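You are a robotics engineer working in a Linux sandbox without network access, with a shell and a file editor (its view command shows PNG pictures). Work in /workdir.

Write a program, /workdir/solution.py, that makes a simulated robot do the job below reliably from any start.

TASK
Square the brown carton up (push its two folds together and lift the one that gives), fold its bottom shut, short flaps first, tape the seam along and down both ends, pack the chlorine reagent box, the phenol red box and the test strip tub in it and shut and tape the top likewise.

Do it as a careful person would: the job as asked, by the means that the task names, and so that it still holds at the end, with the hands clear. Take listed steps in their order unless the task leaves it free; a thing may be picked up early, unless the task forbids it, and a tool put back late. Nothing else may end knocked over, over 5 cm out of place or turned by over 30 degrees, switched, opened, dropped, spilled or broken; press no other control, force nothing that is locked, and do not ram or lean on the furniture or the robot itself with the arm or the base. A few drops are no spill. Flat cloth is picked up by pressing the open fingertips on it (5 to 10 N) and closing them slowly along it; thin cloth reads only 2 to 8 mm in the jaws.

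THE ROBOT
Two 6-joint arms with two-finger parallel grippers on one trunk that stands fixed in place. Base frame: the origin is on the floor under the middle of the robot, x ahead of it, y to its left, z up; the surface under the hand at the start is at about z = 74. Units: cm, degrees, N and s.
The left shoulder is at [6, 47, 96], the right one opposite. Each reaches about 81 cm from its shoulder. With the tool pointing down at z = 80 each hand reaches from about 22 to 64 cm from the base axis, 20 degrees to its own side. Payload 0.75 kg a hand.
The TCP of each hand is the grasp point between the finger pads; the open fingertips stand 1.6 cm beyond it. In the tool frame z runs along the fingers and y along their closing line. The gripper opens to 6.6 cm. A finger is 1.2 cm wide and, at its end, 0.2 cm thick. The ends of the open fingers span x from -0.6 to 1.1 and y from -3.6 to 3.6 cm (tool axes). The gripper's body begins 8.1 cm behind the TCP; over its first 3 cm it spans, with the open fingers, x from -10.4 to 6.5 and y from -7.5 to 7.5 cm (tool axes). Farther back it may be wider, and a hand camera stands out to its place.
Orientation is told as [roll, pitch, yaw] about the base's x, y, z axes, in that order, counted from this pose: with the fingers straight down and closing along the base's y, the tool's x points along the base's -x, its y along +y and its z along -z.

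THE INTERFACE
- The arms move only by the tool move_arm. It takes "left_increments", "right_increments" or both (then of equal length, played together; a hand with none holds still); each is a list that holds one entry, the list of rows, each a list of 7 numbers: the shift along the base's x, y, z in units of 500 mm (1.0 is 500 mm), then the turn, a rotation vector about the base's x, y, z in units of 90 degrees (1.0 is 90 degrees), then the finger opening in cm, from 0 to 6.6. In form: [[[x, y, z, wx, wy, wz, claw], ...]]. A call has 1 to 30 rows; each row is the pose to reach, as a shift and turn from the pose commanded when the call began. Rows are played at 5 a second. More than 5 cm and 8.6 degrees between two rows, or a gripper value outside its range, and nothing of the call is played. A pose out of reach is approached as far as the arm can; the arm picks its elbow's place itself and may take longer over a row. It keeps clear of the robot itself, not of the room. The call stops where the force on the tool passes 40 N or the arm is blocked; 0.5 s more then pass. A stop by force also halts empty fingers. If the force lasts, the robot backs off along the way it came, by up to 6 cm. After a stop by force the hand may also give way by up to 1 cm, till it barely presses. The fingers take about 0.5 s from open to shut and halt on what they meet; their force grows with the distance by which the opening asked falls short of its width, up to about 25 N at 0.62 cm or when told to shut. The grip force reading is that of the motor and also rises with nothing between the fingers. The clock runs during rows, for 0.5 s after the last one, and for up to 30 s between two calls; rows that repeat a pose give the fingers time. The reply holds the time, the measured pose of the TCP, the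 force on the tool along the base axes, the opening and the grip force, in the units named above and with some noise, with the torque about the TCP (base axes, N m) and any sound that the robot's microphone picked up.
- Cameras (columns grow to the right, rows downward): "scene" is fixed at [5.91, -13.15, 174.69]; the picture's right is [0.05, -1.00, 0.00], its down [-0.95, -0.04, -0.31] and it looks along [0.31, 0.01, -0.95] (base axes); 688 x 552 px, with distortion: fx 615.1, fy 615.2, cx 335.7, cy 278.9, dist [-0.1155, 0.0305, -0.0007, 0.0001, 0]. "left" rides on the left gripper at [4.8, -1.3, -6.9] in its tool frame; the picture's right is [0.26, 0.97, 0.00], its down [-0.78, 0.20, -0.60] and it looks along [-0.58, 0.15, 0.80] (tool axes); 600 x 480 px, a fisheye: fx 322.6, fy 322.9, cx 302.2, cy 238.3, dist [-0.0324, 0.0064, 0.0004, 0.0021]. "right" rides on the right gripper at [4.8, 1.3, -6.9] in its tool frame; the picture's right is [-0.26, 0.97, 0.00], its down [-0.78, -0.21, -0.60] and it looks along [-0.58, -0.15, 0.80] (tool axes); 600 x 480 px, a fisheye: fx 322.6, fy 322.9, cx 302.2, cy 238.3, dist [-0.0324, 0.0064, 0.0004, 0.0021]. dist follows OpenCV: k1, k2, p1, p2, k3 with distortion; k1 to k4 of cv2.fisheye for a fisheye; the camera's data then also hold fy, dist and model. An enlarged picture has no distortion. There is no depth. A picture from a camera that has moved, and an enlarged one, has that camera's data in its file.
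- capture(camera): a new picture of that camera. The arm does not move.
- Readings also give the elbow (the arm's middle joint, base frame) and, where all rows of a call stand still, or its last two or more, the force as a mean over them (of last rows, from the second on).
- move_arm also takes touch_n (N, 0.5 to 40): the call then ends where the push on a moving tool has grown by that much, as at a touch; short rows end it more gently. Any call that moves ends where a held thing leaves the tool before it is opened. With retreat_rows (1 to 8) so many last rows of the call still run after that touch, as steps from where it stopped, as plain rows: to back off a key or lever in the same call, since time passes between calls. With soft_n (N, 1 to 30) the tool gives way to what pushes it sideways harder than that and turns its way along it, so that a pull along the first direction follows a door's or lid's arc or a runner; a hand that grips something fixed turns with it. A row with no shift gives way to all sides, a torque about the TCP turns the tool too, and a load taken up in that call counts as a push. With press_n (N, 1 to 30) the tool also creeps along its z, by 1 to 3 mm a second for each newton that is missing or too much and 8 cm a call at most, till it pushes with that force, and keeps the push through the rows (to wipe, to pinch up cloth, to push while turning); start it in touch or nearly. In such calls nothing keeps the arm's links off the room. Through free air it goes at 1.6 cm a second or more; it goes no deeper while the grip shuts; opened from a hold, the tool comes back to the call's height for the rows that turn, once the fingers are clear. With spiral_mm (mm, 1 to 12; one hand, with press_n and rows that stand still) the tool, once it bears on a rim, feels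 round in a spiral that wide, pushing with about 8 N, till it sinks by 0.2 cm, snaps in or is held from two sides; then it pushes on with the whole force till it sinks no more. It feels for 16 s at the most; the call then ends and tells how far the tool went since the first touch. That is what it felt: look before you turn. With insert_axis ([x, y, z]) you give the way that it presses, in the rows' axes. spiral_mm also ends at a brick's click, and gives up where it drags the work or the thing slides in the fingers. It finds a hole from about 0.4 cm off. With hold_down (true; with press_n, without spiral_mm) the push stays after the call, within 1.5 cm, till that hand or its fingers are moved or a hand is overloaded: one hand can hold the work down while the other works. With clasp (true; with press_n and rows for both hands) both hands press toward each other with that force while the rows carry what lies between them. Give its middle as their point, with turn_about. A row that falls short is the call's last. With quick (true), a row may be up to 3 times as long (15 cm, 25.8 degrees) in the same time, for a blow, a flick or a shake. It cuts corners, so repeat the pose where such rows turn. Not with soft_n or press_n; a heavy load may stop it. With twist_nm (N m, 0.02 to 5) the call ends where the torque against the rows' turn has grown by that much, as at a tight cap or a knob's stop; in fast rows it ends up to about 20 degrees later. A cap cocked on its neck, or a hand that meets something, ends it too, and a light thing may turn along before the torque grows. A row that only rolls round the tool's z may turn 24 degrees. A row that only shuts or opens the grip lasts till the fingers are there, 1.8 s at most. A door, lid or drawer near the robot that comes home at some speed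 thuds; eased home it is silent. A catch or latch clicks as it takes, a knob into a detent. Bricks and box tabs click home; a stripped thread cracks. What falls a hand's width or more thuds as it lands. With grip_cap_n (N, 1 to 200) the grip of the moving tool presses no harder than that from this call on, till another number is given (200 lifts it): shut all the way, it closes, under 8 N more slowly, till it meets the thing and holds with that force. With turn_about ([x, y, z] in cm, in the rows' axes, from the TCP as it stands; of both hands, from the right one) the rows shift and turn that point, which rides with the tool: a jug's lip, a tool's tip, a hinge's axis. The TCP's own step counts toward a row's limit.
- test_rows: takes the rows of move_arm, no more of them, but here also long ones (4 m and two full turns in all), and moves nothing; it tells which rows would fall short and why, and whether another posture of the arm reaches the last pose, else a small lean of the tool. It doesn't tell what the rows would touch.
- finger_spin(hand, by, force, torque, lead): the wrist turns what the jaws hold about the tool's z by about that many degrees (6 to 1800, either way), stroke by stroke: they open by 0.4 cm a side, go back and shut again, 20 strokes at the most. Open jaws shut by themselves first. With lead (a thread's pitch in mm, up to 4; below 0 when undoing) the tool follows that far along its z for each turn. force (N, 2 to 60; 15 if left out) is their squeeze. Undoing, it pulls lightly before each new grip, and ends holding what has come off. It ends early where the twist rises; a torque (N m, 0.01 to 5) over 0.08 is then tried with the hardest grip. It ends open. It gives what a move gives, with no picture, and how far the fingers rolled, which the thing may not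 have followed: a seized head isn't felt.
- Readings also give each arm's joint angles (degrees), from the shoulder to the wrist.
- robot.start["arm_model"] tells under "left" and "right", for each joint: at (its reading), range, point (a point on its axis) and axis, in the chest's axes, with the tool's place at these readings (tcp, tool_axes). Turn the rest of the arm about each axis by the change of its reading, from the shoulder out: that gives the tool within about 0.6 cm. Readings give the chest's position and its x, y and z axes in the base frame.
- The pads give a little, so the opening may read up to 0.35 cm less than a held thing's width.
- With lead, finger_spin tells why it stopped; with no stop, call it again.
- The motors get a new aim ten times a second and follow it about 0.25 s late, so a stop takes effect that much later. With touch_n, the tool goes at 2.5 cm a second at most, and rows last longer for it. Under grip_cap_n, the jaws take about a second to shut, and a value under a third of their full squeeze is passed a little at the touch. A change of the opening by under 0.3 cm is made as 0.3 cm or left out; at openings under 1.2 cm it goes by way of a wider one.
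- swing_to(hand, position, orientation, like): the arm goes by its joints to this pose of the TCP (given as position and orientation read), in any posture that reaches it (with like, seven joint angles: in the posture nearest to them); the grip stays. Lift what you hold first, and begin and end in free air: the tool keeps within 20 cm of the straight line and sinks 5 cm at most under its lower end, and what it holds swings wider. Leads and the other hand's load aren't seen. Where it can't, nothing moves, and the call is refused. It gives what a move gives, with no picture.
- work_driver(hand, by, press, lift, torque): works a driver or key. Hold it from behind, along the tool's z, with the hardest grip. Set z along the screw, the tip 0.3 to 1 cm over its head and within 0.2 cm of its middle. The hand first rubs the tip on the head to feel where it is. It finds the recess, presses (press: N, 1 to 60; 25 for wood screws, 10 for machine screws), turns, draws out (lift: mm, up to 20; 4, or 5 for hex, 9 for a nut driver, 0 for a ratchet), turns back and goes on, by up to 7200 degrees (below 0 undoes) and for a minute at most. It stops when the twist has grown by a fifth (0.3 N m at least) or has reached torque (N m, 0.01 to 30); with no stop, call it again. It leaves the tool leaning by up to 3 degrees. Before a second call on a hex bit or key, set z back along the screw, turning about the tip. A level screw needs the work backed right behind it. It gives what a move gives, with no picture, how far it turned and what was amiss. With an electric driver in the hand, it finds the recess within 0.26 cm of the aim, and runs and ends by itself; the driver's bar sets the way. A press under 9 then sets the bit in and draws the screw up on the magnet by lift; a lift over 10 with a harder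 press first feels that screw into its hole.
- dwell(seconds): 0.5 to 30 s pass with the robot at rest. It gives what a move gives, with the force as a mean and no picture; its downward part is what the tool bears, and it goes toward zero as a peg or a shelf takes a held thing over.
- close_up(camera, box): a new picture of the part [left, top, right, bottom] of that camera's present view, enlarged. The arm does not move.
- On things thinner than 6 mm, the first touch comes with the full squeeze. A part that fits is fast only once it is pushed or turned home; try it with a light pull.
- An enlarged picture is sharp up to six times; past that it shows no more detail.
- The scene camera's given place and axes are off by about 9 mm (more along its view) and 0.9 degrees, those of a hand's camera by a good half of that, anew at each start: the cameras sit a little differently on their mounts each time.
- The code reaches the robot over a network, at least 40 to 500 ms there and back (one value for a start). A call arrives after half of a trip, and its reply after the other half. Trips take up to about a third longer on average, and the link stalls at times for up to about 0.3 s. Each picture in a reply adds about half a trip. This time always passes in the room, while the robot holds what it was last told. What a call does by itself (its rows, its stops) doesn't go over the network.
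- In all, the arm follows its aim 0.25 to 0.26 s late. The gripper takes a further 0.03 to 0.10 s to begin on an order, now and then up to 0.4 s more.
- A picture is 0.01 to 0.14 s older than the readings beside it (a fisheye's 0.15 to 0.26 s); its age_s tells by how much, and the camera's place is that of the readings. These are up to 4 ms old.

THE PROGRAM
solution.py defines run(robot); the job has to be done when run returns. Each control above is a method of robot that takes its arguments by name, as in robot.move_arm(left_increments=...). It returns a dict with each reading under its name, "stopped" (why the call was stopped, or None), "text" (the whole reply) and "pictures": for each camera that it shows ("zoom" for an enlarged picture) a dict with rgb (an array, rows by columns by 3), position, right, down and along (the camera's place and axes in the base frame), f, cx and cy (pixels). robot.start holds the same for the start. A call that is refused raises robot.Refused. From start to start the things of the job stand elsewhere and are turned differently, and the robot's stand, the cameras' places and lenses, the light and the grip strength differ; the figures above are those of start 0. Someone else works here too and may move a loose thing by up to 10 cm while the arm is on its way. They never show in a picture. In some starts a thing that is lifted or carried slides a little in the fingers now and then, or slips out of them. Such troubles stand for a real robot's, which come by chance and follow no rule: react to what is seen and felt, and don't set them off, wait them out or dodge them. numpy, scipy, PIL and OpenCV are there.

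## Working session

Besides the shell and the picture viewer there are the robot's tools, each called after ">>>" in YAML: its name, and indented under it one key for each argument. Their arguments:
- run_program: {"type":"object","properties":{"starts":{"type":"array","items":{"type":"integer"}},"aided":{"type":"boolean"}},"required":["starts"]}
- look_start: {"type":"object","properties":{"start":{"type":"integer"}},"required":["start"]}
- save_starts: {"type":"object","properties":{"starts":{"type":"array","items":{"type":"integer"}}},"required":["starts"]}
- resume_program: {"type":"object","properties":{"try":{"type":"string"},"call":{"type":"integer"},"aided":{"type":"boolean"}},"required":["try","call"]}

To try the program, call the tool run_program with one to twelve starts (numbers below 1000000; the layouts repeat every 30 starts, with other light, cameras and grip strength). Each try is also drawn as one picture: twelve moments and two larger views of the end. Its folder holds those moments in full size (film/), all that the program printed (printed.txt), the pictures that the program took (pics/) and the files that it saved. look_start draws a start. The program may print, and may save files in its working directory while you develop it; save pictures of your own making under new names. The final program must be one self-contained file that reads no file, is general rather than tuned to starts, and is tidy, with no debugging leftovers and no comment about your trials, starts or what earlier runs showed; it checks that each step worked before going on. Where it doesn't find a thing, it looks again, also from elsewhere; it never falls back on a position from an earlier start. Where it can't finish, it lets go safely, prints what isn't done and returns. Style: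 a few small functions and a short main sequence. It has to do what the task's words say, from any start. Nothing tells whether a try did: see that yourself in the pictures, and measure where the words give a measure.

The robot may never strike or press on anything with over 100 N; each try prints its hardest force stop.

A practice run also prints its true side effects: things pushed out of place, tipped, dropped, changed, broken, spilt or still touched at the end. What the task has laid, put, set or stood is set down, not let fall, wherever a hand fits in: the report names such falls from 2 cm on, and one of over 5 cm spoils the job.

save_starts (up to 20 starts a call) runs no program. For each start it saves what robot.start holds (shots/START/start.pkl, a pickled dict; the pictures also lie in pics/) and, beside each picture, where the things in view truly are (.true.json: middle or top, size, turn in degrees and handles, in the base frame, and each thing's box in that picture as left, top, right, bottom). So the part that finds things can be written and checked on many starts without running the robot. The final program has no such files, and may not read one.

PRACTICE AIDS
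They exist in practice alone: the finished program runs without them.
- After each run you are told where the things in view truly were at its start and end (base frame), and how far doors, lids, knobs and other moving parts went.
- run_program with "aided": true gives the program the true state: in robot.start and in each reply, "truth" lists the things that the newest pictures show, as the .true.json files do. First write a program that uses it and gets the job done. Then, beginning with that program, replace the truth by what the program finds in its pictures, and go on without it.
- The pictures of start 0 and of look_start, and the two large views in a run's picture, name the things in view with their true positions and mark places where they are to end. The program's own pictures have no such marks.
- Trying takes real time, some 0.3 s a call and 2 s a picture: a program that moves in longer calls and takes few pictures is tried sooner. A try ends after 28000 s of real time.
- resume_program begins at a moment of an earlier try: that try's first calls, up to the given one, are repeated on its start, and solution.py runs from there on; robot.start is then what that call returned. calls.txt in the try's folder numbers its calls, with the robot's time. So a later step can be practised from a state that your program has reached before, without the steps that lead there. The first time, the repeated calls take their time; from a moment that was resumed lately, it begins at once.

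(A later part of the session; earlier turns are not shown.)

>>> run_program:
  starts: [160,161,162,163,164,165,166,167,168,169]
  aided: true

```text
start 160: the program ran to its end; ended at 2190 s after 1044 calls; force stops 2, the hardest at 40 N; side effects: none; picture: runs/142_start160/film.png
truly, at the start (base frame, cm): brown carton middle [37.4, -16.8, 74.2], turned -74.0 degrees; chlorine reagent box middle [41.1, 5.3, 75.7], turned -152.0 degrees; brown carton inside top [33.1, -18.0, 81.8], turned -74.0 degrees; phenol red box middle [46.9, 21.6, 75.5], turned 42.0 degrees; test strip tub middle [53.6, 12.3, 76.2], turned -175.0 degrees; brown carton back wall middle [41.5, -31.3, 75.1], turned to 178.0 degrees (shut 90.0, open 0.0); brown carton back bottom flap middle [32.9, -33.7, 75.1], turned to 0.0 degrees (shut 90.0, open 0.0); brown carton back top flap middle [50.0, -28.9, 75.1], turned to 0.0 degrees (shut 90.0, open 0.0); brown carton front bottom flap middle [28.8, -19.2, 74.2], turned to 0.0 degrees (shut 90.0, open 0.0); brown carton left wall middle [36.4, -13.5, 74.8], turned to 2.0 degrees (shut 90.0, open 0.0); brown carton left bottom flap middle [28.3, -15.8, 74.8], turned to 0.0 degrees (shut 90.0, open 0.0); brown carton front top flap middle [45.9, -14.4, 74.2], turned to 0.0 degrees (shut 90.0, open 0.0); brown carton left top flap middle [44.6, -11.2, 74.8], turned to 0.0 degrees (shut 90.0, open 0.0); blue tape gun middle [42.6, -61.3, 76.9], turned 32.0 degrees; leaflet middle [76.0, -24.2, 87.3], turned -90.0 degrees
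truly, at the end (base frame, cm): brown carton middle [38.3, 1.1, 79.2], turned -13.0 degrees; brown carton back top flap middle [35.7, -10.2, 84.3], turned to 90.2 degrees (shut 90.0, open 0.0); brown carton back wall middle [34.8, -13.9, 79.2], turned to 90.7 degrees (shut 90.0, open 0.0); brown carton right top flap middle [43.7, -8.2, 83.9], turned to 90.0 degrees (shut 90.0, open 0.0); brown carton left top flap middle [29.4, -4.7, 83.9], turned to 90.0 degrees (shut 90.0, open 0.0); brown carton front top flap middle [37.4, -2.7, 84.3], turned to 90.3 degrees (shut 90.0, open 0.0); brown carton right wall middle [47.4, -9.0, 79.2], turned to 89.3 degrees (shut 90.0, open 0.0); brown carton left wall middle [25.7, -3.8, 79.2], turned to 89.3 degrees (shut 90.0, open 0.0)
truly, parts that move: brown carton back wall turns from 90 (shut) to 0 (open) degrees: 178 at the start, 46.3 to 178 on the way, 90.7 at the end; brown carton back bottom flap turns from 90 (shut) to 0 (open) degrees: 0 at the start, -0.8 to 90.4 on the way, 90 at the end; brown carton back top flap turns from 90 (shut) to 0 (open) degrees: 0 at the start, -2.6 to 90.4 on the way, 90.2 at the end; brown carton front bottom flap turns from 90 (shut) to 0 (open) degrees: 0 at the start, -1 to 90.4 on the way, 90 at the end; brown carton left wall turns from 90 (shut) to 0 (open) degrees: 2 at the start, 2 to 133.7 on the way, 89.3 at the end; brown carton left bottom flap turns from 90 (shut) to 0 (open) degrees: 0 at the start, 0 to 145 on the way, 89.7 at the end; brown carton front top flap turns from 90 (shut) to 0 (open) degrees: 0 at the start, -5.1 to 90.3 on the way, 90.3 at the end; brown carton left top flap turns from 90 (shut) to 0 (open) degrees: 0 at the start, 0 to 145.5 on the way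, 90 at the end

start 161: the program ran to its end; ended at 983 s after 484 calls; force stops 0; side effects: none; picture: runs/142_start161/film.png
truly, at the start (base frame, cm): brown carton middle [46.5, -11.4, 74.2], turned -99.0 degrees; chlorine reagent box middle [50.7, 29.5, 75.7], turned -168.0 degrees; brown carton inside top [42.1, -10.7, 81.8], turned -99.0 degrees; phenol red box middle [29.4, 19.3, 75.5], turned 36.0 degrees; test strip tub middle [39.5, 11.3, 76.2], turned -99.0 degrees; brown carton left bottom flap middle [38.7, -6.6, 74.8], turned to 0.0 degrees (shut 90.0, open 0.0); brown carton front bottom flap middle [37.7, -10.0, 74.2], turned to 0.0 degrees (shut 90.0, open 0.0); brown carton back bottom flap middle [35.4, -24.8, 75.1], turned to 0.0 degrees (shut 90.0, open 0.0); brown carton left wall middle [47.0, -7.9, 74.8], turned to 2.0 degrees (shut 90.0, open 0.0); brown carton back wall middle [44.2, -26.2, 75.1], turned to 178.0 degrees (shut 90.0, open 0.0); brown carton left top flap middle [55.4, -9.2, 74.8], turned to 0.0 degrees (shut 90.0, open 0.0); brown carton front top flap middle [55.3, -12.8, 74.2], turned to 0.0 degrees (shut 90.0, open 0.0)
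truly, at the end (base frame, cm): brown carton middle [34.0, -13.3, 86.6], turned -9.0 degrees; chlorine reagent box middle [55.1, 25.9, 75.7], turned 0.0 degrees; brown carton inside top [35.1, -5.7, 91.1], turned -9.0 degrees; phenol red box middle [26.4, 15.9, 75.5], turned 0.0 degrees; test strip tub middle [26.3, 25.5, 76.2], turned -82.0 degrees; brown carton front bottom flap middle [34.4, -10.2, 94.0], turned to 53.3 degrees (shut 90.0, open 0.0); brown carton right bottom flap middle [42.6, -6.7, 91.4], turned to 88.3 degrees (shut 90.0, open 0.0); brown carton back bottom flap middle [36.2, -1.1, 94.0], turned to 52.5 degrees (shut 90.0, open 0.0); brown carton left bottom flap middle [28.0, -4.7, 91.4], turned to 88.3 degrees (shut 90.0, open 0.0); brown carton back wall middle [36.7, 1.9, 86.6], turned to 91.6 degrees (shut 90.0, open 0.0); brown carton right wall middle [46.4, -7.4, 86.6], turned to 88.4 degrees (shut 90.0, open 0.0); brown carton left wall middle [24.3, -4.0, 86.6], turned to 88.4 degrees (shut 90.0, open 0.0); brown carton front top flap middle [34.0, -13.2, 77.8], turned to 1.4 degrees (shut 90.0, open 0.0); blue tape gun middle [50.1, -17.6, 76.9], turned -145.0 degrees; brown carton back top flap middle [36.6, 1.8, 77.8], turned to 1.5 degrees (shut 90.0, open 0.0); brown carton left top flap middle [24.3, -4.0, 78.2], turned to -0.0 degrees (shut 90.0, open 0.0)
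truly, parts that move: brown carton left bottom flap turns from 90 (shut) to 0 (open) degrees: 0 at the start, 0 to 145.4 on the way, 88.3 at the end; brown carton front bottom flap turns from 90 (shut) to 0 (open) degrees: 0 at the start, -1.2 to 90.3 on the way, 53.3 at the end; brown carton back bottom flap turns from 90 (shut) to 0 (open) degrees: 0 at the start, -1.5 to 90.2 on the way, 52.5 at the end; brown carton left wall turns from 90 (shut) to 0 (open) degrees: 2 at the start, 2 to 130.8 on the way, 88.4 at the end; brown carton back wall turns from 90 (shut) to 0 (open) degrees: 178 at the start, 49.2 to 178 on the way, 91.6 at the end; brown carton left top flap turns from 90 (shut) to 0 (open) degrees: 0 at the start, 0 to 0 on the way, -0 at the end; brown carton front top flap turns from 90 (shut) to 0 (open) degrees: 0 at the start, -6.9 to 4 on the way, 1.4 at the end; brown carton back top flap turns from 90 (shut) to 0 (open) degrees: 0 at the start, -4.3 to 1.9 on the way, 1.5 at the end

start 162: the program ran to its end; ended at 2350 s after 1058 calls; force stops 0; side effects: none; picture: runs/142_start162/film.png
truly, at the start (base frame, cm): brown carton middle [36.0, -4.1, 74.2], turned -78.0 degrees; chlorine reagent box middle [42.6, 20.5, 75.7], turned -34.0 degrees; brown carton inside top [31.6, -5.0, 81.8], turned -78.0 degrees; phenol red box middle [31.6, 26.9, 75.5], turned 141.0 degrees; test strip tub middle [55.7, 16.3, 76.2], turned -112.0 degrees; brown carton left wall middle [35.2, -0.7, 74.8], turned to 2.0 degrees (shut 90.0, open 0.0); brown carton front bottom flap middle [27.3, -6.0, 74.2], turned to 0.0 degrees (shut 90.0, open 0.0); brown carton back wall middle [39.2, -18.7, 75.1], turned to 178.0 degrees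 (shut 90.0, open 0.0); brown carton left bottom flap middle [26.9, -2.5, 74.8], turned to 0.0 degrees (shut 90.0, open 0.0); brown carton back bottom flap middle [30.5, -20.6, 75.1], turned to 0.0 degrees (shut 90.0, open 0.0); brown carton front top flap middle [44.7, -2.2, 74.2], turned to 0.0 degrees (shut 90.0, open 0.0); brown carton left top flap middle [43.5, 1.2, 74.8], turned to 0.0 degrees (shut 90.0, open 0.0); brown carton back top flap middle [47.9, -16.8, 75.1], turned to 0.0 degrees (shut 90.0, open 0.0); leaflet middle [71.4, -14.1, 87.3], turned -91.0 degrees
truly, at the end (base frame, cm): brown carton middle [39.3, 1.6, 79.2], turned -13.0 degrees; brown carton back top flap middle [36.7, -9.7, 84.3], turned to 90.2 degrees (shut 90.0, open 0.0); brown carton back wall middle [35.8, -13.4, 79.2], turned to 90.4 degrees (shut 90.0, open 0.0); brown carton right top flap middle [44.7, -7.6, 83.9], turned to 90.0 degrees (shut 90.0, open 0.0); brown carton left top flap middle [30.4, -4.2, 83.9], turned to 90.0 degrees (shut 90.0, open 0.0); brown carton front top flap middle [38.4, -2.1, 84.3], turned to 90.3 degrees (shut 90.0, open 0.0); brown carton right wall middle [48.4, -8.4, 79.2], turned to 89.6 degrees (shut 90.0, open 0.0); blue tape gun middle [37.8, -50.3, 76.9], turned 6.0 degrees; brown carton left wall middle [26.6, -3.3, 79.2], turned to 89.6 degrees (shut 90.0, open 0.0)
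truly, parts that move: brown carton left wall turns from 90 (shut) to 0 (open) degrees: 2 at the start, 2 to 128.2 on the way, 89.6 at the end; brown carton front bottom flap turns from 90 (shut) to 0 (open) degrees: 0 at the start, -1.5 to 90.3 on the way, 90 at the end; brown carton back wall turns from 90 (shut) to 0 (open) degrees: 178 at the start, 51.8 to 178 on the way, 90.4 at the end; brown carton left bottom flap turns from 90 (shut) to 0 (open) degrees: 0 at the start, 0 to 145.2 on the way, 89.7 at the end; brown carton back bottom flap turns from 90 (shut) to 0 (open) degrees: 0 at the start, -1.5 to 90.3 on the way, 90 at the end; brown carton front top flap turns from 90 (shut) to 0 (open) degrees: 0 at the start, -5.5 to 90.3 on the way, 90.3 at the end; brown carton left top flap turns from 90 (shut) to 0 (open) degrees: 0 at the start, 0 to 145.7 on the way, 90 at the end; brown carton back top flap turns from 90 (shut) to 0 (open) degrees: 0 at the start, -1.9 to 90.4 on the way, 90.2 at the end

start 163: the program ran to its end; ended at 2521 s after 1301 calls; force stops 0; side effects: test strip tub on the floor; test strip tub was dropped, not set down; picture: runs/142_start163/film.png
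truly, at the start (base frame, cm): brown carton middle [40.1, -20.3, 74.2], turned -109.0 degrees; chlorine reagent box middle [36.3, 9.6, 75.7], turned 173.0 degrees; brown carton inside top [35.8, -18.9, 81.8], turned -109.0 degrees; phenol red box middle [33.9, 27.4, 75.5], turned 100.0 degrees; test strip tub middle [57.9, 5.2, 76.2], turned 112.0 degrees; brown carton back top flap middle [43.6, -37.3, 75.1], turned to 0.0 degrees (shut 90.0, open 0.0); brown carton back wall middle [35.2, -34.5, 75.1], turned to 178.0 degrees (shut 90.0, open 0.0); brown carton front top flap middle [48.5, -23.1, 74.2], turned to 0.0 degrees (shut 90.0, open 0.0); brown carton left top flap middle [49.2, -19.7, 74.8], turned to 0.0 degrees (shut 90.0, open 0.0); brown carton left wall middle [41.2, -17.0, 74.8], turned to 2.0 degrees (shut 90.0, open 0.0); brown carton back bottom flap middle [26.8, -31.6, 75.1], turned to 0.0 degrees (shut 90.0, open 0.0); brown carton front bottom flap middle [31.6, -17.4, 74.2], turned to 0.0 degrees (shut 90.0, open 0.0); brown carton left bottom flap middle [33.1, -14.2, 74.8], turned to 0.0 degrees (shut 90.0, open 0.0); leaflet middle [76.0, -24.2, 87.3], turned -90.0 degrees; blue tape gun middle [44.2, -63.0, 76.9], turned -14.0 degrees
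truly, at the end (base frame, cm): brown carton middle [36.4, -9.2, 79.2], turned 178.0 degrees; chlorine reagent box middle [29.0, -1.7, 76.4], turned 86.0 degrees; brown carton inside top [36.7, -1.5, 74.8], turned 178.0 degrees; phenol red box middle [39.7, -3.6, 76.2], turned 87.0 degrees; brown carton front top flap middle [36.4, -9.3, 88.1], turned to -1.4 degrees (shut 90.0, open 0.0); brown carton back top flap middle [37.0, 6.1, 88.1], turned to 1.3 degrees (shut 90.0, open 0.0); brown carton right top flap middle [25.5, -1.1, 87.7], turned to -0.0 degrees (shut 90.0, open 0.0); brown carton back wall middle [37.0, 6.2, 79.2], turned to 90.3 degrees (shut 90.0, open 0.0); brown carton left top flap middle [47.9, -1.9, 87.7], turned to -0.4 degrees (shut 90.0, open 0.0); brown carton right wall middle [25.5, -1.0, 79.2], turned to 89.7 degrees (shut 90.0, open 0.0); brown carton front bottom flap middle [36.6, -5.4, 74.2], turned to 90.3 degrees (shut 90.0, open 0.0); brown carton back bottom flap middle [36.8, 2.4, 74.2], turned to 90.3 degrees (shut 90.0, open 0.0); brown carton left wall middle [47.9, -1.9, 79.2], turned to 89.7 degrees (shut 90.0, open 0.0)
truly, parts that move: brown carton back top flap turns from 90 (shut) to 0 (open) degrees: 0 at the start, -4.4 to 3.9 on the way, 1.3 at the end; brown carton back wall turns from 90 (shut) to 0 (open) degrees: 178 at the start, 51.5 to 178 on the way, 90.3 at the end; brown carton front top flap turns from 90 (shut) to 0 (open) degrees: 0 at the start, -6.6 to 3.7 on the way, -1.4 at the end; brown carton left top flap turns from 90 (shut) to 0 (open) degrees: 0 at the start, -0.4 to 0 on the way, -0.4 at the end; brown carton left wall turns from 90 (shut) to 0 (open) degrees: 2 at the start, 2 to 128.5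 on the way, 89.7 at the end; brown carton back bottom flap turns from 90 (shut) to 0 (open) degrees: 0 at the start, -1.5 to 90.4 on the way, 90.3 at the end; brown carton front bottom flap turns from 90 (shut) to 0 (open) degrees: 0 at the start, -1.6 to 90.4 on the way, 90.3 at the end; brown carton left bottom flap turns from 90 (shut) to 0 (open) degrees: 0 at the start, 0 to 145.6 on the way, 90 at the end

start 164: the program ran to its end; ended at 2423 s after 1288 calls; force stops 2, the hardest at 40 N; side effects: none; picture: runs/142_start164/film.png
truly, at the start (base frame, cm): chlorine reagent box middle [32.5, 12.6, 75.7], turned -179.0 degrees; brown carton inside top [39.2, -5.5, 81.8], turned -107.0 degrees; phenol red box middle [39.8, 25.5, 75.5], turned -44.0 degrees; test strip tub middle [57.7, 12.3, 76.2], turned -83.0 degrees; brown carton back bottom flap middle [30.6, -18.5, 75.1], turned to 0.0 degrees (shut 90.0, open 0.0); brown carton front bottom flap middle [35.0, -4.2, 74.2], turned to 0.0 degrees (shut 90.0, open 0.0); brown carton back wall middle [39.0, -21.2, 75.1], turned to 178.0 degrees (shut 90.0, open 0.0); brown carton left bottom flap middle [36.4, -1.0, 74.8], turned to 0.0 degrees (shut 90.0, open 0.0); brown carton left wall middle [44.5, -3.5, 74.8], turned to 2.0 degrees (shut 90.0, open 0.0); brown carton back top flap middle [47.5, -23.8, 75.1], turned to 0.0 degrees (shut 90.0, open 0.0); brown carton front top flap middle [52.0, -9.5, 74.2], turned to 0.0 degrees (shut 90.0, open 0.0); brown carton left top flap middle [52.6, -6.0, 74.8], turned to 0.0 degrees (shut 90.0, open 0.0); leaflet middle [76.0, -17.1, 87.3], turned -90.0 degrees
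truly, at the end (base frame, cm): brown carton middle [37.6, 1.7, 79.2], turned -12.0 degrees; brown carton back top flap middle [35.3, -9.7, 84.3], turned to 90.2 degrees (shut 90.0, open 0.0); brown carton back wall middle [34.5, -13.4, 79.2], turned to 90.4 degrees (shut 90.0, open 0.0); brown carton right top flap middle [43.3, -7.4, 83.9], turned to 90.0 degrees (shut 90.0, open 0.0); brown carton left top flap middle [28.8, -4.4, 83.9], turned to 90.0 degrees (shut 90.0, open 0.0); brown carton front top flap middle [36.8, -2.1, 84.3], turned to 90.3 degrees (shut 90.0, open 0.0); brown carton right wall middle [47.0, -8.1, 79.2], turned to 89.6 degrees (shut 90.0, open 0.0); brown carton left wall middle [25.1, -3.6, 79.2], turned to 89.6 degrees (shut 90.0, open 0.0); blue tape gun middle [40.1, -53.6, 76.9], turned 8.0 degrees
truly, parts that move: brown carton back bottom flap turns from 90 (shut) to 0 (open) degrees: 0 at the start, -1.5 to 90.3 on the way, 90 at the end; brown carton front bottom flap turns from 90 (shut) to 0 (open) degrees: 0 at the start, -1.3 to 90.3 on the way, 90 at the end; brown carton back wall turns from 90 (shut) to 0 (open) degrees: 178 at the start, 50.6 to 178 on the way, 90.4 at the end; brown carton left bottom flap turns from 90 (shut) to 0 (open) degrees: 0 at the start, 0 to 145.2 on the way, 89.7 at the end; brown carton left wall turns from 90 (shut) to 0 (open) degrees: 2 at the start, 2 to 129.4 on the way, 89.6 at the end; brown carton back top flap turns from 90 (shut) to 0 (open) degrees: 0 at the start, -2.1 to 90.4 on the way, 90.2 at the end; brown carton front top flap turns from 90 (shut) to 0 (open) degrees: 0 at the start, -4.1 to 90.3 on the way, 90.3 at the end; brown carton left top flap turns from 90 (shut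) to 0 (open) degrees: 0 at the start, 0 to 145.1 on the way, 90 at the end

start 165: the program ran to its end; ended at 2593 s after 1214 calls; force stops 0; side effects: none; picture: runs/142_start165/film.png
truly, at the start (base frame, cm): brown carton middle [37.3, -6.5, 74.2], turned -109.0 degrees; chlorine reagent box middle [28.1, 12.5, 75.7], turned 30.0 degrees; brown carton inside top [33.1, -5.1, 81.8], turned -109.0 degrees; phenol red box middle [33.2, 27.9, 75.5], turned -90.0 degrees; test strip tub middle [53.1, 13.7, 76.2], turned 9.0 degrees; brown carton front bottom flap middle [28.9, -3.6, 74.2], turned to 0.0 degrees (shut 90.0, open 0.0); brown carton left bottom flap middle [30.4, -0.4, 74.8], turned to 0.0 degrees (shut 90.0, open 0.0); brown carton left wall middle [38.4, -3.2, 74.8], turned to 2.0 degrees (shut 90.0, open 0.0); brown carton back bottom flap middle [24.1, -17.8, 75.1], turned to 0.0 degrees (shut 90.0, open 0.0); brown carton back wall middle [32.5, -20.7, 75.1], turned to 178.0 degrees (shut 90.0, open 0.0); brown carton left top flap middle [46.5, -5.9, 74.8], turned to 0.0 degrees (shut 90.0, open 0.0); brown carton front top flap middle [45.7, -9.3, 74.2], turned to 0.0 degrees (shut 90.0, open 0.0); brown carton back top flap middle [40.9, -23.5, 75.1], turned to 0.0 degrees (shut 90.0, open 0.0)
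truly, at the end (base frame, cm): brown carton middle [36.6, 2.4, 79.2], turned -13.0 degrees; brown carton back top flap middle [34.3, -8.9, 84.3], turned to 90.2 degrees (shut 90.0, open 0.0); brown carton back wall middle [33.4, -12.6, 79.2], turned to 90.8 degrees (shut 90.0, open 0.0); brown carton right top flap middle [42.2, -6.8, 83.9], turned to 90.0 degrees (shut 90.0, open 0.0); brown carton front top flap middle [35.8, -1.3, 84.3], turned to 90.3 degrees (shut 90.0, open 0.0); brown carton left top flap middle [27.8, -3.4, 83.9], turned to 90.0 degrees (shut 90.0, open 0.0); brown carton right wall middle [45.9, -7.6, 79.2], turned to 89.2 degrees (shut 90.0, open 0.0); blue tape gun middle [46.4, -48.5, 76.9], turned 24.0 degrees; brown carton left wall middle [24.1, -2.7, 79.2], turned to 89.2 degrees (shut 90.0, open 0.0)
truly, parts that move: brown carton front bottom flap turns from 90 (shut) to 0 (open) degrees: 0 at the start, -1.3 to 90.4 on the way, 90 at the end; brown carton left bottom flap turns from 90 (shut) to 0 (open) degrees: 0 at the start, 0 to 145.1 on the way, 89.7 at the end; brown carton left wall turns from 90 (shut) to 0 (open) degrees: 2 at the start, 2 to 128.7 on the way, 89.2 at the end; brown carton back bottom flap turns from 90 (shut) to 0 (open) degrees: 0 at the start, -1.1 to 90.5 on the way, 90 at the end; brown carton back wall turns from 90 (shut) to 0 (open) degrees: 178 at the start, 51.3 to 178 on the way, 90.8 at the end; brown carton left top flap turns from 90 (shut) to 0 (open) degrees: 0 at the start, -0.1 to 145 on the way, 90 at the end; brown carton front top flap turns from 90 (shut) to 0 (open) degrees: 0 at the start, -2.9 to 90.4 on the way, 90.3 at the end; brown carton back top flap turns from 90 (shut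) to 0 (open) degrees: 0 at the start, -1.6 to 90.4 on the way, 90.2 at the end

start 166: the program ran to its end; ended at 2139 s after 935 calls; force stops 0; side effects: none; picture: runs/142_start166/film.png
truly, at the start (base frame, cm): brown carton middle [37.2, -7.2, 74.2], turned -77.0 degrees; chlorine reagent box middle [32.0, 14.1, 75.7], turned -41.0 degrees; brown carton inside top [32.9, -8.2, 81.8], turned -77.0 degrees; phenol red box middle [43.4, 23.0, 75.5], turned -164.0 degrees; test strip tub middle [60.3, 2.5, 76.2], turned -67.0 degrees; brown carton front bottom flap middle [28.6, -9.2, 74.2], turned to 0.0 degrees (shut 90.0, open 0.0); brown carton left bottom flap middle [28.2, -5.7, 74.8], turned to 0.0 degrees (shut 90.0, open 0.0); brown carton left wall middle [36.5, -3.8, 74.8], turned to 2.0 degrees (shut 90.0, open 0.0); brown carton back bottom flap middle [32.0, -23.8, 75.1], turned to 0.0 degrees (shut 90.0, open 0.0); brown carton back wall middle [40.6, -21.8, 75.1], turned to 178.0 degrees (shut 90.0, open 0.0); brown carton left top flap middle [44.7, -1.9, 74.8], turned to 0.0 degrees (shut 90.0, open 0.0); brown carton front top flap middle [45.9, -5.2, 74.2], turned to 0.0 degrees (shut 90.0, open 0.0); brown carton back top flap middle [49.3, -19.9, 75.1], turned to 0.0 degrees (shut 90.0, open 0.0)
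truly, at the end (base frame, cm): brown carton middle [37.9, 1.5, 79.2], turned -12.0 degrees; brown carton back top flap middle [35.4, -9.8, 84.3], turned to 90.2 degrees (shut 90.0, open 0.0); brown carton back wall middle [34.6, -13.5, 79.2], turned to 89.4 degrees (shut 90.0, open 0.0); brown carton right top flap middle [43.5, -7.5, 83.9], turned to 90.0 degrees (shut 90.0, open 0.0); brown carton left top flap middle [29.0, -4.5, 83.9], turned to 90.1 degrees (shut 90.0, open 0.0); brown carton front top flap middle [37.1, -2.2, 84.3], turned to 90.3 degrees (shut 90.0, open 0.0); brown carton right wall middle [47.2, -8.3, 79.2], turned to 90.6 degrees (shut 90.0, open 0.0); brown carton left wall middle [25.3, -3.7, 79.2], turned to 90.6 degrees (shut 90.0, open 0.0); blue tape gun middle [41.6, -50.6, 76.9], turned 2.0 degrees
truly, parts that move: brown carton front bottom flap turns from 90 (shut) to 0 (open) degrees: 0 at the start, -1.8 to 90.3 on the way, 90 at the end; brown carton left bottom flap turns from 90 (shut) to 0 (open) degrees: 0 at the start, 0 to 145 on the way, 89.7 at the end; brown carton left wall turns from 90 (shut) to 0 (open) degrees: 2 at the start, 2 to 128.4 on the way, 90.6 at the end; brown carton back bottom flap turns from 90 (shut) to 0 (open) degrees: 0 at the start, -1.4 to 90.3 on the way, 90 at the end; brown carton back wall turns from 90 (shut) to 0 (open) degrees: 178 at the start, 51.6 to 178 on the way, 89.4 at the end; brown carton left top flap turns from 90 (shut) to 0 (open) degrees: 0 at the start, 0 to 145.8 on the way, 90.1 at the end; brown carton front top flap turns from 90 (shut) to 0 (open) degrees: 0 at the start, -3.3 to 90.4 on the way, 90.3 at the end; brown carton back top flap turns from 90 (shut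) to 0 (open) degrees: 0 at the start, -1.9 to 90.4 on the way, 90.2 at the end

start 167: the program ran to its end; ended at 2916 s after 1375 calls; force stops 0; side effects: test strip tub on the floor; test strip tub was dropped, not set down; test strip tub was let fall 72 cm into its place; picture: runs/142_start167/film.png
truly, at the start (base frame, cm): brown carton middle [38.5, -28.6, 74.2], turned -81.0 degrees; chlorine reagent box middle [35.7, -7.2, 75.7], turned 54.0 degrees; brown carton inside top [34.1, -29.3, 81.8], turned -81.0 degrees; phenol red box middle [45.5, 16.6, 75.5], turned 179.0 degrees; test strip tub middle [54.4, -8.5, 76.2], turned -118.0 degrees; brown carton left bottom flap middle [29.6, -26.4, 74.8], turned to 0.0 degrees (shut 90.0, open 0.0); brown carton front bottom flap middle [29.7, -30.0, 74.2], turned to 0.0 degrees (shut 90.0, open 0.0); brown carton left wall middle [38.0, -25.1, 74.8], turned to 2.0 degrees (shut 90.0, open 0.0); brown carton back bottom flap middle [32.0, -44.8, 75.1], turned to 0.0 degrees (shut 90.0, open 0.0); brown carton back wall middle [40.8, -43.4, 75.1], turned to 178.0 degrees (shut 90.0, open 0.0); brown carton left top flap middle [46.4, -23.8, 74.8], turned to 0.0 degrees (shut 90.0, open 0.0); brown carton front top flap middle [47.3, -27.2, 74.2], turned to 0.0 degrees (shut 90.0, open 0.0); brown carton right bottom flap middle [33.0, -48.2, 74.4], turned to -0.0 degrees (shut 90.0, open 0.0); brown carton right wall middle [41.4, -46.9, 74.4], turned to 2.0 degrees (shut 90.0, open 0.0); brown carton back top flap middle [49.6, -42.0, 75.1], turned to 0.0 degrees (shut 90.0, open 0.0); brown carton right top flap middle [49.7, -45.6, 74.4], turned to -0.0 degrees (shut 90.0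, open 0.0)
truly, at the end (base frame, cm): brown carton middle [37.1, -10.1, 79.2], turned -177.0 degrees; chlorine reagent box middle [28.8, -3.6, 76.4], turned 93.0 degrees; test strip tub middle [63.1, 58.9, 2.2], turned 121.0 degrees; brown carton front top flap middle [37.1, -10.1, 88.1], turned to -0.2 degrees (shut 90.0, open 0.0); brown carton back top flap middle [36.0, 5.1, 88.1], turned to 1.1 degrees (shut 90.0, open 0.0); brown carton right top flap middle [25.4, -3.1, 87.7], turned to 0.0 degrees (shut 90.0, open 0.0); brown carton back wall middle [36.0, 5.2, 79.2], turned to 90.7 degrees (shut 90.0, open 0.0); brown carton left top flap middle [47.7, -1.8, 87.7], turned to -0.0 degrees (shut 90.0, open 0.0); brown carton right wall middle [25.4, -3.1, 79.2], turned to 89.3 degrees (shut 90.0, open 0.0); brown carton front bottom flap middle [36.8, -6.3, 74.2], turned to 90.0 degrees (shut 90.0, open 0.0); brown carton left wall middle [47.7, -1.8, 79.2], turned to 89.3 degrees (shut 90.0, open 0.0); brown carton back bottom flap middle [36.2, 1.4, 74.2], turned to 90.3 degrees (shut 90.0, open 0.0)
truly, parts that move: brown carton left bottom flap turns from 90 (shut) to 0 (open) degrees: 0 at the start, 0 to 138.8 on the way, 89.9 at the end; brown carton front bottom flap turns from 90 (shut) to 0 (open) degrees: 0 at the start, -1.9 to 90.3 on the way, 90 at the end; brown carton left wall turns from 90 (shut) to 0 (open) degrees: 2 at the start, 2 to 125.2 on the way, 89.3 at the end; brown carton back bottom flap turns from 90 (shut) to 0 (open) degrees: 0 at the start, -1.5 to 90.3 on the way, 90.3 at the end; brown carton back wall turns from 90 (shut) to 0 (open) degrees: 178 at the start, 54.8 to 178 on the way, 90.7 at the end; brown carton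 left top flap turns from 90 (shut) to 0 (open) degrees: 0 at the start, 0 to 0 on the way, -0 at the end; brown carton front top flap turns from 90 (shut) to 0 (open) degrees: 0 at the start, -8.2 to 5.8 on the way, -0.2 at the end; brown carton right bottom flap turns from 90 (shut) to 0 (open) degrees: -0 at the start, -0 to 144.3 on the way, 89.9 at the end

start 168: the program ran to its end; ended at 1203 s after 665 calls; force stops 0; side effects: none; picture: runs/142_start168/film.png
truly, at the start (base frame, cm): brown carton middle [35.5, -17.2, 74.2], turned -63.0 degrees; chlorine reagent box middle [29.9, 6.2, 75.7], turned 131.0 degrees; brown carton inside top [31.5, -19.2, 81.8], turned -63.0 degrees; phenol red box middle [46.3, 6.0, 75.5], turned -92.0 degrees; test strip tub middle [40.5, 24.5, 76.2], turned 51.0 degrees; brown carton back wall middle [42.2, -30.6, 75.1], turned to 178.0 degrees (shut 90.0, open 0.0); brown carton back bottom flap middle [34.3, -34.6, 75.1], turned to 0.0 degrees (shut 90.0, open 0.0); brown carton back top flap middle [50.2, -26.6, 75.1], turned to 0.0 degrees (shut 90.0, open 0.0); brown carton left wall middle [33.9, -14.1, 74.8], turned to 2.0 degrees (shut 90.0, open 0.0); brown carton front bottom flap middle [27.6, -21.2, 74.2], turned to 0.0 degrees (shut 90.0, open 0.0); brown carton left top flap middle [41.5, -10.3, 74.8], turned to 0.0 degrees (shut 90.0, open 0.0); brown carton front top flap middle [43.5, -13.2, 74.2], turned to 0.0 degrees (shut 90.0, open 0.0); brown carton left bottom flap middle [26.3, -17.9, 74.8], turned to 0.0 degrees (shut 90.0, open 0.0); leaflet middle [75.5, -26.6, 87.3], turned -89.0 degrees
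truly, at the end (base frame, cm): brown carton middle [35.5, -17.2, 74.2], turned -63.0 degrees; chlorine reagent box middle [35.4, 9.5, 76.4], turned 118.0 degrees; brown carton inside top [31.5, -19.2, 81.8], turned -63.0 degrees; phenol red box middle [46.3, 6.0, 75.5], turned -92.0 degrees; test strip tub middle [40.5, 24.5, 76.2], turned 51.0 degrees; brown carton back bottom flap middle [34.3, -34.6, 75.1], turned to 0.0 degrees (shut 90.0, open 0.0); brown carton back wall middle [42.2, -30.6, 75.1], turned to 178.0 degrees (shut 90.0, open 0.0); brown carton front bottom flap middle [27.6, -21.2, 74.2], turned to 0.0 degrees (shut 90.0, open 0.0); brown carton left bottom flap middle [26.3, -17.9, 74.8], turned to 0.0 degrees (shut 90.0, open 0.0); brown carton left wall middle [33.9, -14.1, 74.8], turned to 2.0 degrees (shut 90.0, open 0.0); brown carton back top flap middle [50.2, -26.6, 75.1], turned to 0.0 degrees (shut 90.0, open 0.0); brown carton front top flap middle [43.5, -13.2, 74.2], turned to 0.0 degrees (shut 90.0, open 0.0); brown carton left top flap middle [41.5, -10.3, 74.8], turned to 0.0 degrees (shut 90.0, open 0.0)
truly, parts that move: brown carton back wall turns from 90 (shut) to 0 (open) degrees: 178 at the start, 178 to 178 on the way, 178 at the end; brown carton back bottom flap turns from 90 (shut) to 0 (open) degrees: 0 at the start, 0 to 0 on the way, 0 at the end; brown carton back top flap turns from 90 (shut) to 0 (open) degrees: 0 at the start, 0 to 0 on the way, 0 at the end; brown carton left wall turns from 90 (shut) to 0 (open) degrees: 2 at the start, 2 to 2 on the way, 2 at the end; brown carton front bottom flap turns from 90 (shut) to 0 (open) degrees: 0 at the start, 0 to 0 on the way, 0 at the end; brown carton left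 top flap turns from 90 (shut) to 0 (open) degrees: 0 at the start, 0 to 0 on the way, 0 at the end; brown carton front top flap turns from 90 (shut) to 0 (open) degrees: 0 at the start, 0 to 0 on the way, 0 at the end; brown carton left bottom flap turns from 90 (shut) to 0 (open) degrees: 0 at the start, 0 to 0 on the way, 0 at the end

start 169: the program ran to its end; ended at 2273 s after 987 calls; force stops 0; side effects: none; picture: runs/142_start169/film.png
truly, at the start (base frame, cm): brown carton middle [30.9, -15.3, 74.2], turned -105.0 degrees; chlorine reagent box middle [48.4, 1.9, 75.7], turned -136.0 degrees; brown carton inside top [26.6, -14.1, 81.8], turned -105.0 degrees; phenol red box middle [39.3, 21.8, 75.5], turned -87.0 degrees; test strip tub middle [30.8, 8.1, 76.2], turned -159.0 degrees; brown carton back top flap middle [35.6, -32.0, 75.1], turned to 0.0 degrees (shut 90.0, open 0.0); brown carton right top flap middle [34.3, -35.3, 74.4], turned to -0.0 degrees (shut 90.0, open 0.0); leaflet middle [68.9, -24.2, 87.3], turned -90.0 degrees; brown carton back wall middle [27.0, -29.7, 75.1], turned to 178.0 degrees (shut 90.0, open 0.0); brown carton front top flap middle [39.5, -17.6, 74.2], turned to 0.0 degrees (shut 90.0, open 0.0); brown carton right wall middle [26.1, -33.1, 74.4], turned to 2.0 degrees (shut 90.0, open 0.0); brown carton left top flap middle [40.0, -14.1, 74.8], turned to 0.0 degrees (shut 90.0, open 0.0); brown carton left bottom flap middle [23.6, -9.7, 74.8], turned to 0.0 degrees (shut 90.0, open 0.0); blue tape gun middle [39.6, -63.0, 76.9], turned 2.0 degrees; brown carton left wall middle [31.8, -11.9, 74.8], turned to 2.0 degrees (shut 90.0, open 0.0); brown carton front bottom flap middle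 [22.3, -12.9, 74.2], turned to 0.0 degrees (shut 90.0, open 0.0)
truly, at the end (base frame, cm): brown carton middle [38.5, 1.3, 79.2], turned -13.0 degrees; brown carton back top flap middle [35.9, -10.0, 84.3], turned to 90.2 degrees (shut 90.0, open 0.0); brown carton back wall middle [35.0, -13.7, 79.2], turned to 90.3 degrees (shut 90.0, open 0.0); brown carton right top flap middle [43.9, -7.9, 83.9], turned to 90.0 degrees (shut 90.0, open 0.0); brown carton left top flap middle [29.6, -4.5, 83.9], turned to 90.1 degrees (shut 90.0, open 0.0); brown carton front top flap middle [37.6, -2.5, 84.3], turned to 90.3 degrees (shut 90.0, open 0.0); brown carton right wall middle [47.6, -8.8, 79.2], turned to 89.7 degrees (shut 90.0, open 0.0); brown carton left wall middle [25.9, -3.7, 79.2], turned to 89.7 degrees (shut 90.0, open 0.0)
truly, parts that move: brown carton back top flap turns from 90 (shut) to 0 (open) degrees: 0 at the start, -3.3 to 90.3 on the way, 90.2 at the end; brown carton right top flap turns from 90 (shut) to 0 (open) degrees: -0 at the start, -0 to 139 on the way, 90 at the end; brown carton back wall turns from 90 (shut) to 0 (open) degrees: 178 at the start, 50.2 to 178 on the way, 90.3 at the end; brown carton front top flap turns from 90 (shut) to 0 (open) degrees: 0 at the start, -6.1 to 90.3 on the way, 90.3 at the end; brown carton right wall turns from 90 (shut) to 0 (open) degrees: 2 at the start, 2 to 129.8 on the way, 89.7 at the end; brown carton left top flap turns from 90 (shut) to 0 (open) degrees: 0 at the start, 0 to 145.7 on the way, 90.1 at the end; brown carton left bottom flap turns from 90 (shut) to 0 (open) degrees: 0 at the start, 0 to 145.6 on the way, 89.7 at the end; brown carton left wall turns from 90 (shut)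 to 0 (open) degrees: 2 at the start, 2 to 129.8 on the way, 89.7 at the end
```

```bash
cd /workdir; for s in 160 161 162 163 164 165 166 167 168 169; do echo "#### $s"; grep -E 'DROP|TROUB|GAVE|CRASH|STOP|== end|RANGE|CAP' runs/142_start$s/log.txt | grep -v "induced\|left the tool" | cut -c1-150 | head -14; done
```

```text
#### 160
[390] == DROP tape gun [38 -50 101] [35.6, -64.4, 78.9] y109.0 t90 h[[38.6, -73.2, 77.2]]
[416] STOP stopped in row 23 (right hand): the force on the tool passed its limit at 40 N (the readings are from after the stop); the command
[416] TROUBLE stopped in row 23 (right hand): the force on the tool passed its limit at 40 N (the readings are from after the stop); the commanded pos
[439] STOP stopped in row 2 (right hand): the force on the tool passed its limit at 40 N (the readings are from after the stop); the commande
[439] TROUBLE stopped in row 2 (right hand): the force on the tool passed its limit at 40 N (the readings are from after the stop); the commanded pose
[630] == DROP chlorine reagent box [25 16 89] [26.6, 17.2, 75.7] y-9.0 t0 hNone
[730] == DROP phenol red box [26 26 89] [26.4, 31.0, 75.5] y7.0 t0 hNone
[837] == DROP test strip tub [56 26 88] [55.5, 22.8, 76.5] y167.0 t88 hNone
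[1029] == end t=2158
#### 161
[387] == DROP tape gun [34 -37 88] [50.0, -17.4, 76.9] y-146.0 t0 h[[56.8, -10.7, 76.9]]
[406] TROUBLE the tape gun cannot be taken as it lies ['tape', '__enter__', 'wielding']
[424] TROUBLE the tape gun cannot be taken as it lies ['tape', '__enter__', 'wielding']
[442] TROUBLE the tape gun cannot be taken as it lies ['tape', '__enter__', 'wielding']
[460] TROUBLE the tape gun cannot be taken as it lies ['tape', '__enter__', 'wielding']
[478] TROUBLE the tape gun cannot be taken as it lies ['tape', '__enter__', 'wielding']
[484] GAVE UP the tape gun cannot be taken as it lies
#### 162
[437] == DROP tape gun [38 -50 100] [34.0, -36.6, 76.7] y-2.0 t176 h[[24.7, -34.5, 76.1]]
[467] TROUBLE a pose is out of reach ['tape', '__enter__', 'wielding']
[620] == DROP chlorine reagent box [26 16 91] [29.0, 19.9, 75.7] y-12.0 t0 hNone
[721] == DROP phenol red box [27 26 91] [27.8, 27.3, 89.7] y-176.0 t50 hNone
[825] == DROP test strip tub [57 26 88] [61.8, 12.6, 76.2] y127.0 t180 hNone
[1043] == end t=2315
#### 163
[486] == DROP tape gun [34 -30 110] [40.2, -35.9, 76.7] y166.0 t175 h[[48.8, -39.8, 76.1]]
[692] == DROP phenol red box [27 26 90] [28.7, 31.0, 75.5] y-26.0 t0 hNone
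[801] == DROP test strip tub [56 26 91] [72.0, 136.0, 2.5] y-35.0 t88 hNone
[890] TROUBLE the test strip tub is not to be seen ['pack', 'clear_table', '__enter__']
[1002] TROUBLE the test strip tub is nowhere to be seen ['pack', 'clear_table', 'search']
[1102] TROUBLE the test strip tub is nowhere to be seen ['pack', 'clear_table', 'search']
[1191] TROUBLE the test strip tub is not to be seen ['pack', 'clear_table', '__enter__']
[1295] TROUBLE the test strip tub is nowhere to be seen ['pack', 'clear_table', 'search']
[1301] GAVE UP the test strip tub is nowhere to be seen
#### 164
[470] == DROP tape gun [39 -52 99] [34.5, -54.1, 76.9] y15.0 t0 h[[25.8, -58.1, 76.9]]
[606] == DROP chlorine reagent box [25 16 94] [27.5, 13.4, 75.7] y2.0 t0 hNone
[655] STOP stopped in row 2 (left hand): the force on the tool passed its limit at 40 N (the readings are from after the stop); the commanded
[655] TROUBLE stopped in row 2 (left hand): the force on the tool passed its limit at 40 N (the readings are from after the stop); the commanded pose 
[704] STOP stopped in row 2 (left hand): the force on the tool passed its limit at 40 N (the readings are from after the stop); the commanded
[704] TROUBLE stopped in row 2 (left hand): the force on the tool passed its limit at 40 N (the readings are from after the stop); the commanded pose 
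[827] == DROP phenol red box [26 26 86] [28.5, 32.0, 76.2] y-28.0 t90 hNone
[934] == DROP test strip tub [56 26 86] [57.2, 9.9, 76.2] y90.0 t180 hNone
[964] STOP stopped in row 13 (left hand): the arm was blocked (hand on something outside); the commanded pose is now the measured one
[965] RANGE left [38 56 20 -2 89 -0] ['__exit__', 'holding', 'sw', 'swing']
[966] TROUBLE a pose is out of reach ['pack', 'clear_table', '__exit__']
[966] RANGE left [37 58 19 -2 88 -2] ['bear', 'shift', 'go', 'move']
[1055] TROUBLE the carton was moved ['pack', 'lower_in', 'lower_in']
[1273] == end t=2394
#### 165
[419] == DROP tape gun [38 -50 102] [32.2, -49.4, 99.0] y148.0 t32 h[[39.9, -52.1, 104.0]]
[597] == DROP chlorine reagent box [25 16 86] [25.9, 18.2, 75.7] y9.0 t0 hNone
[693] RANGE left [26 13 123 33 68 -177] ['pack', 'lower_in', 'go', 'move']
[701] TROUBLE a pose is out of reach ['pack', 'lower_in', 'go']
[947] TROUBLE the tape does not go on down the near end ['tape', 'lay_strip', 'tape_near_end']
[1021] TROUBLE the tape does not stick to the far end ['tape', 'lay_strip', 'tape_far_end']
[1108] TROUBLE the tape does not stick to the seam ['tape', 'lay_strip', 'tape_seam']
[1199] == end t=2562
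#### 166
[97] TROUBLE the phenol red box is not in the hand ['clear_table', '__enter__', 'holding']
[370] TROUBLE the tape gun has slipped from the hand ['tape', '__enter__', 'wielding']
[458] == DROP tape gun [38 -45 103] [49.4, -67.9, 76.7] y-156.0 t176 h[[58.6, -65.6, 76.1]]
[656] == DROP phenol red box [26 26 88] [27.4, 36.8, 75.5] y-25.0 t180 hNone
[920] == end t=2104
#### 167
[74] RANGE left [61 66 23 4 85 114] ['clear_table', 'shift', 'go', 'move']
[89] TROUBLE the phenol red box is not in the hand ['clear_table', '__enter__', 'holding']
[513] == DROP tape gun [42 -62 96] [38.8, -68.0, 76.9] y24.0 t0 h[[31.0, -73.3, 76.9]]
[634] RANGE left [37 16 114 46 64 -176] ['pack', 'lower_in', 'go', 'move']
[642] TROUBLE a pose is out of reach ['pack', 'lower_in', 'go']
[739] RANGE left [26 7 119 33 74 -178] ['pack', 'lower_in', 'go', 'move']
[748] TROUBLE a pose is out of reach ['pack', 'lower_in', 'go']
[835] == DROP test strip tub [56 26 91] [63.1, 58.9, 2.2] y121.0 t180 hNone
[923] TROUBLE the test strip tub is nowhere to be seen ['pack', 'clear_table', 'search']
[1033] TROUBLE the test strip tub is nowhere to be seen ['pack', 'clear_table', 'search']
[1145] TROUBLE the test strip tub is nowhere to be seen ['pack', 'clear_table', 'search']
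[1265] TROUBLE the test strip tub is nowhere to be seen ['pack', 'clear_table', 'search']
[1369] TROUBLE the test strip tub is nowhere to be seen ['pack', 'clear_table', 'search']
[1375] GAVE UP the test strip tub is nowhere to be seen
#### 168
[82] TROUBLE the chlorine reagent box is not in the hand ['clear_table', '__enter__', 'holding']
[209] TROUBLE the chlorine reagent box was moved ['clear_table', '__enter__', 'holding']
[310] TROUBLE the chlorine reagent box was moved ['clear_table', '__enter__', 'holding']
[431] TROUBLE the chlorine reagent box was moved ['clear_table', '__enter__', 'holding']
[560] TROUBLE the chlorine reagent box was moved ['clear_table', '__enter__', 'holding']
[659] TROUBLE the chlorine reagent box was moved ['clear_table', '__enter__', 'holding']
[665] GAVE UP the chlorine reagent box was moved
#### 169
[391] == DROP tape gun [33 -29 111] [38.5, -43.4, 76.7] y167.0 t176 h[[47.2, -47.2, 76.1]]
[418] TROUBLE the tape gun has slipped from the hand ['tape', '__enter__', 'wielding']
[567] == DROP chlorine reagent box [25 16 87] [25.8, 17.6, 75.7] y17.0 t0 hNone
[628] TROUBLE the chlorine reagent box is not in the hand ['pack', 'clear_table', '__enter__']
[784] == DROP test strip tub [56 25 92] [56.0, 23.2, 76.2] y-137.0 t0 hNone
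[972] == end t=2236
```

```bash
cd /workdir && for a in "168 40 215" "166 60 125" "167 55 115"; do set -- $a; echo "#### $1"; awk -F'[][]' -v a=$2 -v b=$3 '$2>=a&&$2<=b' runs/142_start$1/log.txt | cut -c1-175 | head -34; done
```

```text
#### 168
[45] calib 0.99 17 L [-0.2 -0 -0.2 -0.6 -0.4 -0 0 -0.2 0 -0.1 -0.9 1.3 -0.2 0 -0.5] R [-0.4 -0.1 -0.4 -0.3 -0.1 0 -0.5 0.2 -0 0.9 0.2 0.8 0.2 -0 0.2]
[45] == 1 set the items aside t=83
[47] find chlori l [28.5 4.4 44.8] err [-1.4 -1.8 -86.2] s0.70 moved 28.8
[57] find chlori lllll [29.8 6.3 131.7] err [-0.1 0.1 0.7] s0.98 moved 2.3
[59] find phenol l [46.3 6 268.7] err [-0 0 0.7] s0.94 moved 46.7
[65] find phenol lll [46.3 6 268.7] err [-0 -0 0.7] s0.95 moved 0.0
[67] find test s l [40.7 24.4 13.5] err [0.2 -0.1 0] s0.86 moved 47.4
[73] find test s lll [40.5 24.4 22] err [0 -0.1 0] s0.94 moved 0.1
[76] find chlori l [29.9 6.2 131.2] err [-0 0 0.2] s0.90 moved 0.1
[82] TROUBLE the chlorine reagent box is not in the hand ['clear_table', '__enter__', 'holding']
[82] L[29.5 6.3 76.8] e[-0.4 0.1 -0.2] F[-0 -1 2] w0.0 R[30 -52.1 104] e[-0 -0.1 -0] F[3 -1 1] C[35.5, -17.2, 74.2] y-63 t0 W=2
[90] NOT FOUND chlorine reagent box 0.41 [35.4 9.5 118]
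[92] NOT FOUND chlorine reagent box 0.31 [35.4 9.5 118]
[94] NOT FOUND chlorine reagent box 0.35 [35.4 9.5 118]
[96] find chlori l [37.9 10.8 117.9] err [2.5 1.3 -0.1] s0.74 moved 9.2
[104] NOT FOUND chlorine reagent box 0.37 [35.4 9.5 118]
[106] NOT FOUND chlorine reagent box 0.0 [35.4 9.5 118]
[108] find chlori l [37.8 10.1 117.8] err [2.4 0.6 -0.2] s0.45 moved 0.7
[116] NOT FOUND chlorine reagent box 0.35 [35.4 9.5 118]
[116] NOT FOUND chlorine reagent box 0.0 [35.4 9.5 118]
[118] find chlori l [35.8 7.5 292.8] err [0.4 -2 174.8] s0.46 moved 3.3
[126] NOT FOUND chlorine reagent box 0.37 [35.4 9.5 118]
[128] find chlori l [36 7.2 289.7] err [0.6 -2.3 171.7] s0.52 moved 0.4
[136] NOT FOUND chlorine reagent box 0.37 [35.4 9.5 118]
[138] find chlori l [35.1 8 290.1] err [-0.3 -1.5 172.1] s0.56 moved 1.2
[146] NOT FOUND chlorine reagent box 0.37 [35.4 9.5 118]
[148] find chlori l [34 5.8 583.3] err [-1.4 -3.7 105.3] s0.53 moved 2.5
[156] NOT FOUND chlorine reagent box 0.39 [35.4 9.5 118]
[158] NOT FOUND chlorine reagent box 0.34 [35.4 9.5 118]
[160] NOT FOUND chlorine reagent box 0.33 [35.4 9.5 118]
[162] find chlori l [38.9 9.6 839.9] err [3.5 0.1 1.9] s0.45 moved 6.2
[170] NOT FOUND chlorine reagent box 0.4 [35.4 9.5 118]
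[170] NOT FOUND chlorine reagent box 0.0 [35.4 9.5 118]
[172] find chlori l [38.3 10.4 838.4] err [2.9 0.9 0.4] s0.59 moved 1.0
#### 166
[60] find chlori llll [32.1 14.1 317.3] err [0.1 -0 -1.7] s0.96 moved 0.1
[62] find phenol l [44.2 20.4 15.4] err [0.8 -2.6 179.4] s0.53 moved 48.7
[68] find phenol lll [43.5 22.9 196.3] err [0.1 -0.1 0.3] s0.97 moved 2.6
[70] find test s l [60.7 1.9 10] err [0.4 -0.6 0] s0.72 moved 60.7
[74] find test s ll [60.6 2.2 12.7] err [0.3 -0.3 0] s0.70 moved 0.3
[77] find chlori l [32.2 14 318.5] err [0.2 -0.1 -0.5] s0.89 moved 0.1
[90] find chlori l [26.8 16 -0.2] err [0.2 -0 -0.2] s0.89 moved 0.2
[93] find phenol l [43.4 22.9 196.4] err [0 -0.1 0.4] s0.88 moved 0.1
[97] TROUBLE the phenol red box is not in the hand ['clear_table', '__enter__', 'holding']
[97] L[43.1 22.9 76.5] e[-0.4 0 -0.1] F[-2 1 2] w0.0 R[29.9 -51.9 104.2] e[-0.1 0.1 0.2] F[1 -1 1] C[37.2, -7.2, 74.2] y-77 t0 W=2
[103] NOT FOUND chlorine reagent box 0.0 [26.6 16 0]
[105] find chlori l [26.8 15.9 0] err [0.2 -0.1 0] s0.71 moved 0.1
[113] find chlori llll [26.7 16 -0.3] err [0.1 -0 -0.3] s0.95 moved 0.1
[115] find phenol l [43.4 30 191.1] err [0.2 -0.1 0.1] s0.90 moved 7.1
[121] find phenol lll [43.4 30 191.1] err [0.2 -0.1 0.1] s0.96 moved 0.0
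[121] NOT FOUND test strip tub 0.0 [60.3 2.5 -67]
[123] find test s l [60.7 1.9 9.8] err [0.4 -0.6 0] s0.72 moved 0.3
#### 167
[59] find phenol llll [44.9 17.2 179.4] err [-0.6 0.6 0.4] s0.73 moved 0.1
[61] find test s l [54.7 -9.4 8.6] err [0.3 -0.9 0] s0.64 moved 55.5
[65] find test s ll [54.1 -7.9 11.2] err [-0.3 0.6 0] s0.74 moved 1.7
[68] find chlori l [35.5 -7 414.1] err [-0.2 0.2 0.1] s0.88 moved 0.3
[74] RANGE left [61 66 23 4 85 114] ['clear_table', 'shift', 'go', 'move']
[82] find chlori l [26.9 16.1 0.4] err [-0.6 0.3 -0.6] s0.90 moved 0.1
[85] find phenol l [45.2 17.1 178.8] err [-0.3 0.5 -0.2] s0.89 moved 0.3
[89] TROUBLE the phenol red box is not in the hand ['clear_table', '__enter__', 'holding']
[89] L[45 17.6 76.3] e[-0.3 0.5 -0.3] F[-3 2 3] w0.0 R[29.8 -52.1 104.1] e[-0.2 -0.1 0.1] F[-1 -1 -1] C[38.5, -28.6, 74.2] y-81 t0 W=2
[95] NOT FOUND chlorine reagent box 0.0 [27.5 15.8 1]
[97] find chlori l [27.1 16.4 0.3] err [-0.4 0.6 -0.7] s0.83 moved 0.3
[105] find chlori llll [27 16.1 -0] err [-0.5 0.3 -1] s0.78 moved 0.3
[107] find phenol l [40.4 21.3 363.2] err [-0.4 -2 179.2] s0.61 moved 6.3
[113] find phenol lll [40.2 23.9 544] err [-0.6 0.6 0] s0.71 moved 2.6
[113] NOT FOUND test strip tub 0.0 [54.4 -8.5 -118]
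[115] find test s l [53.4 -7.5 12.3] err [-1 1 0] s0.64 moved 0.7
```

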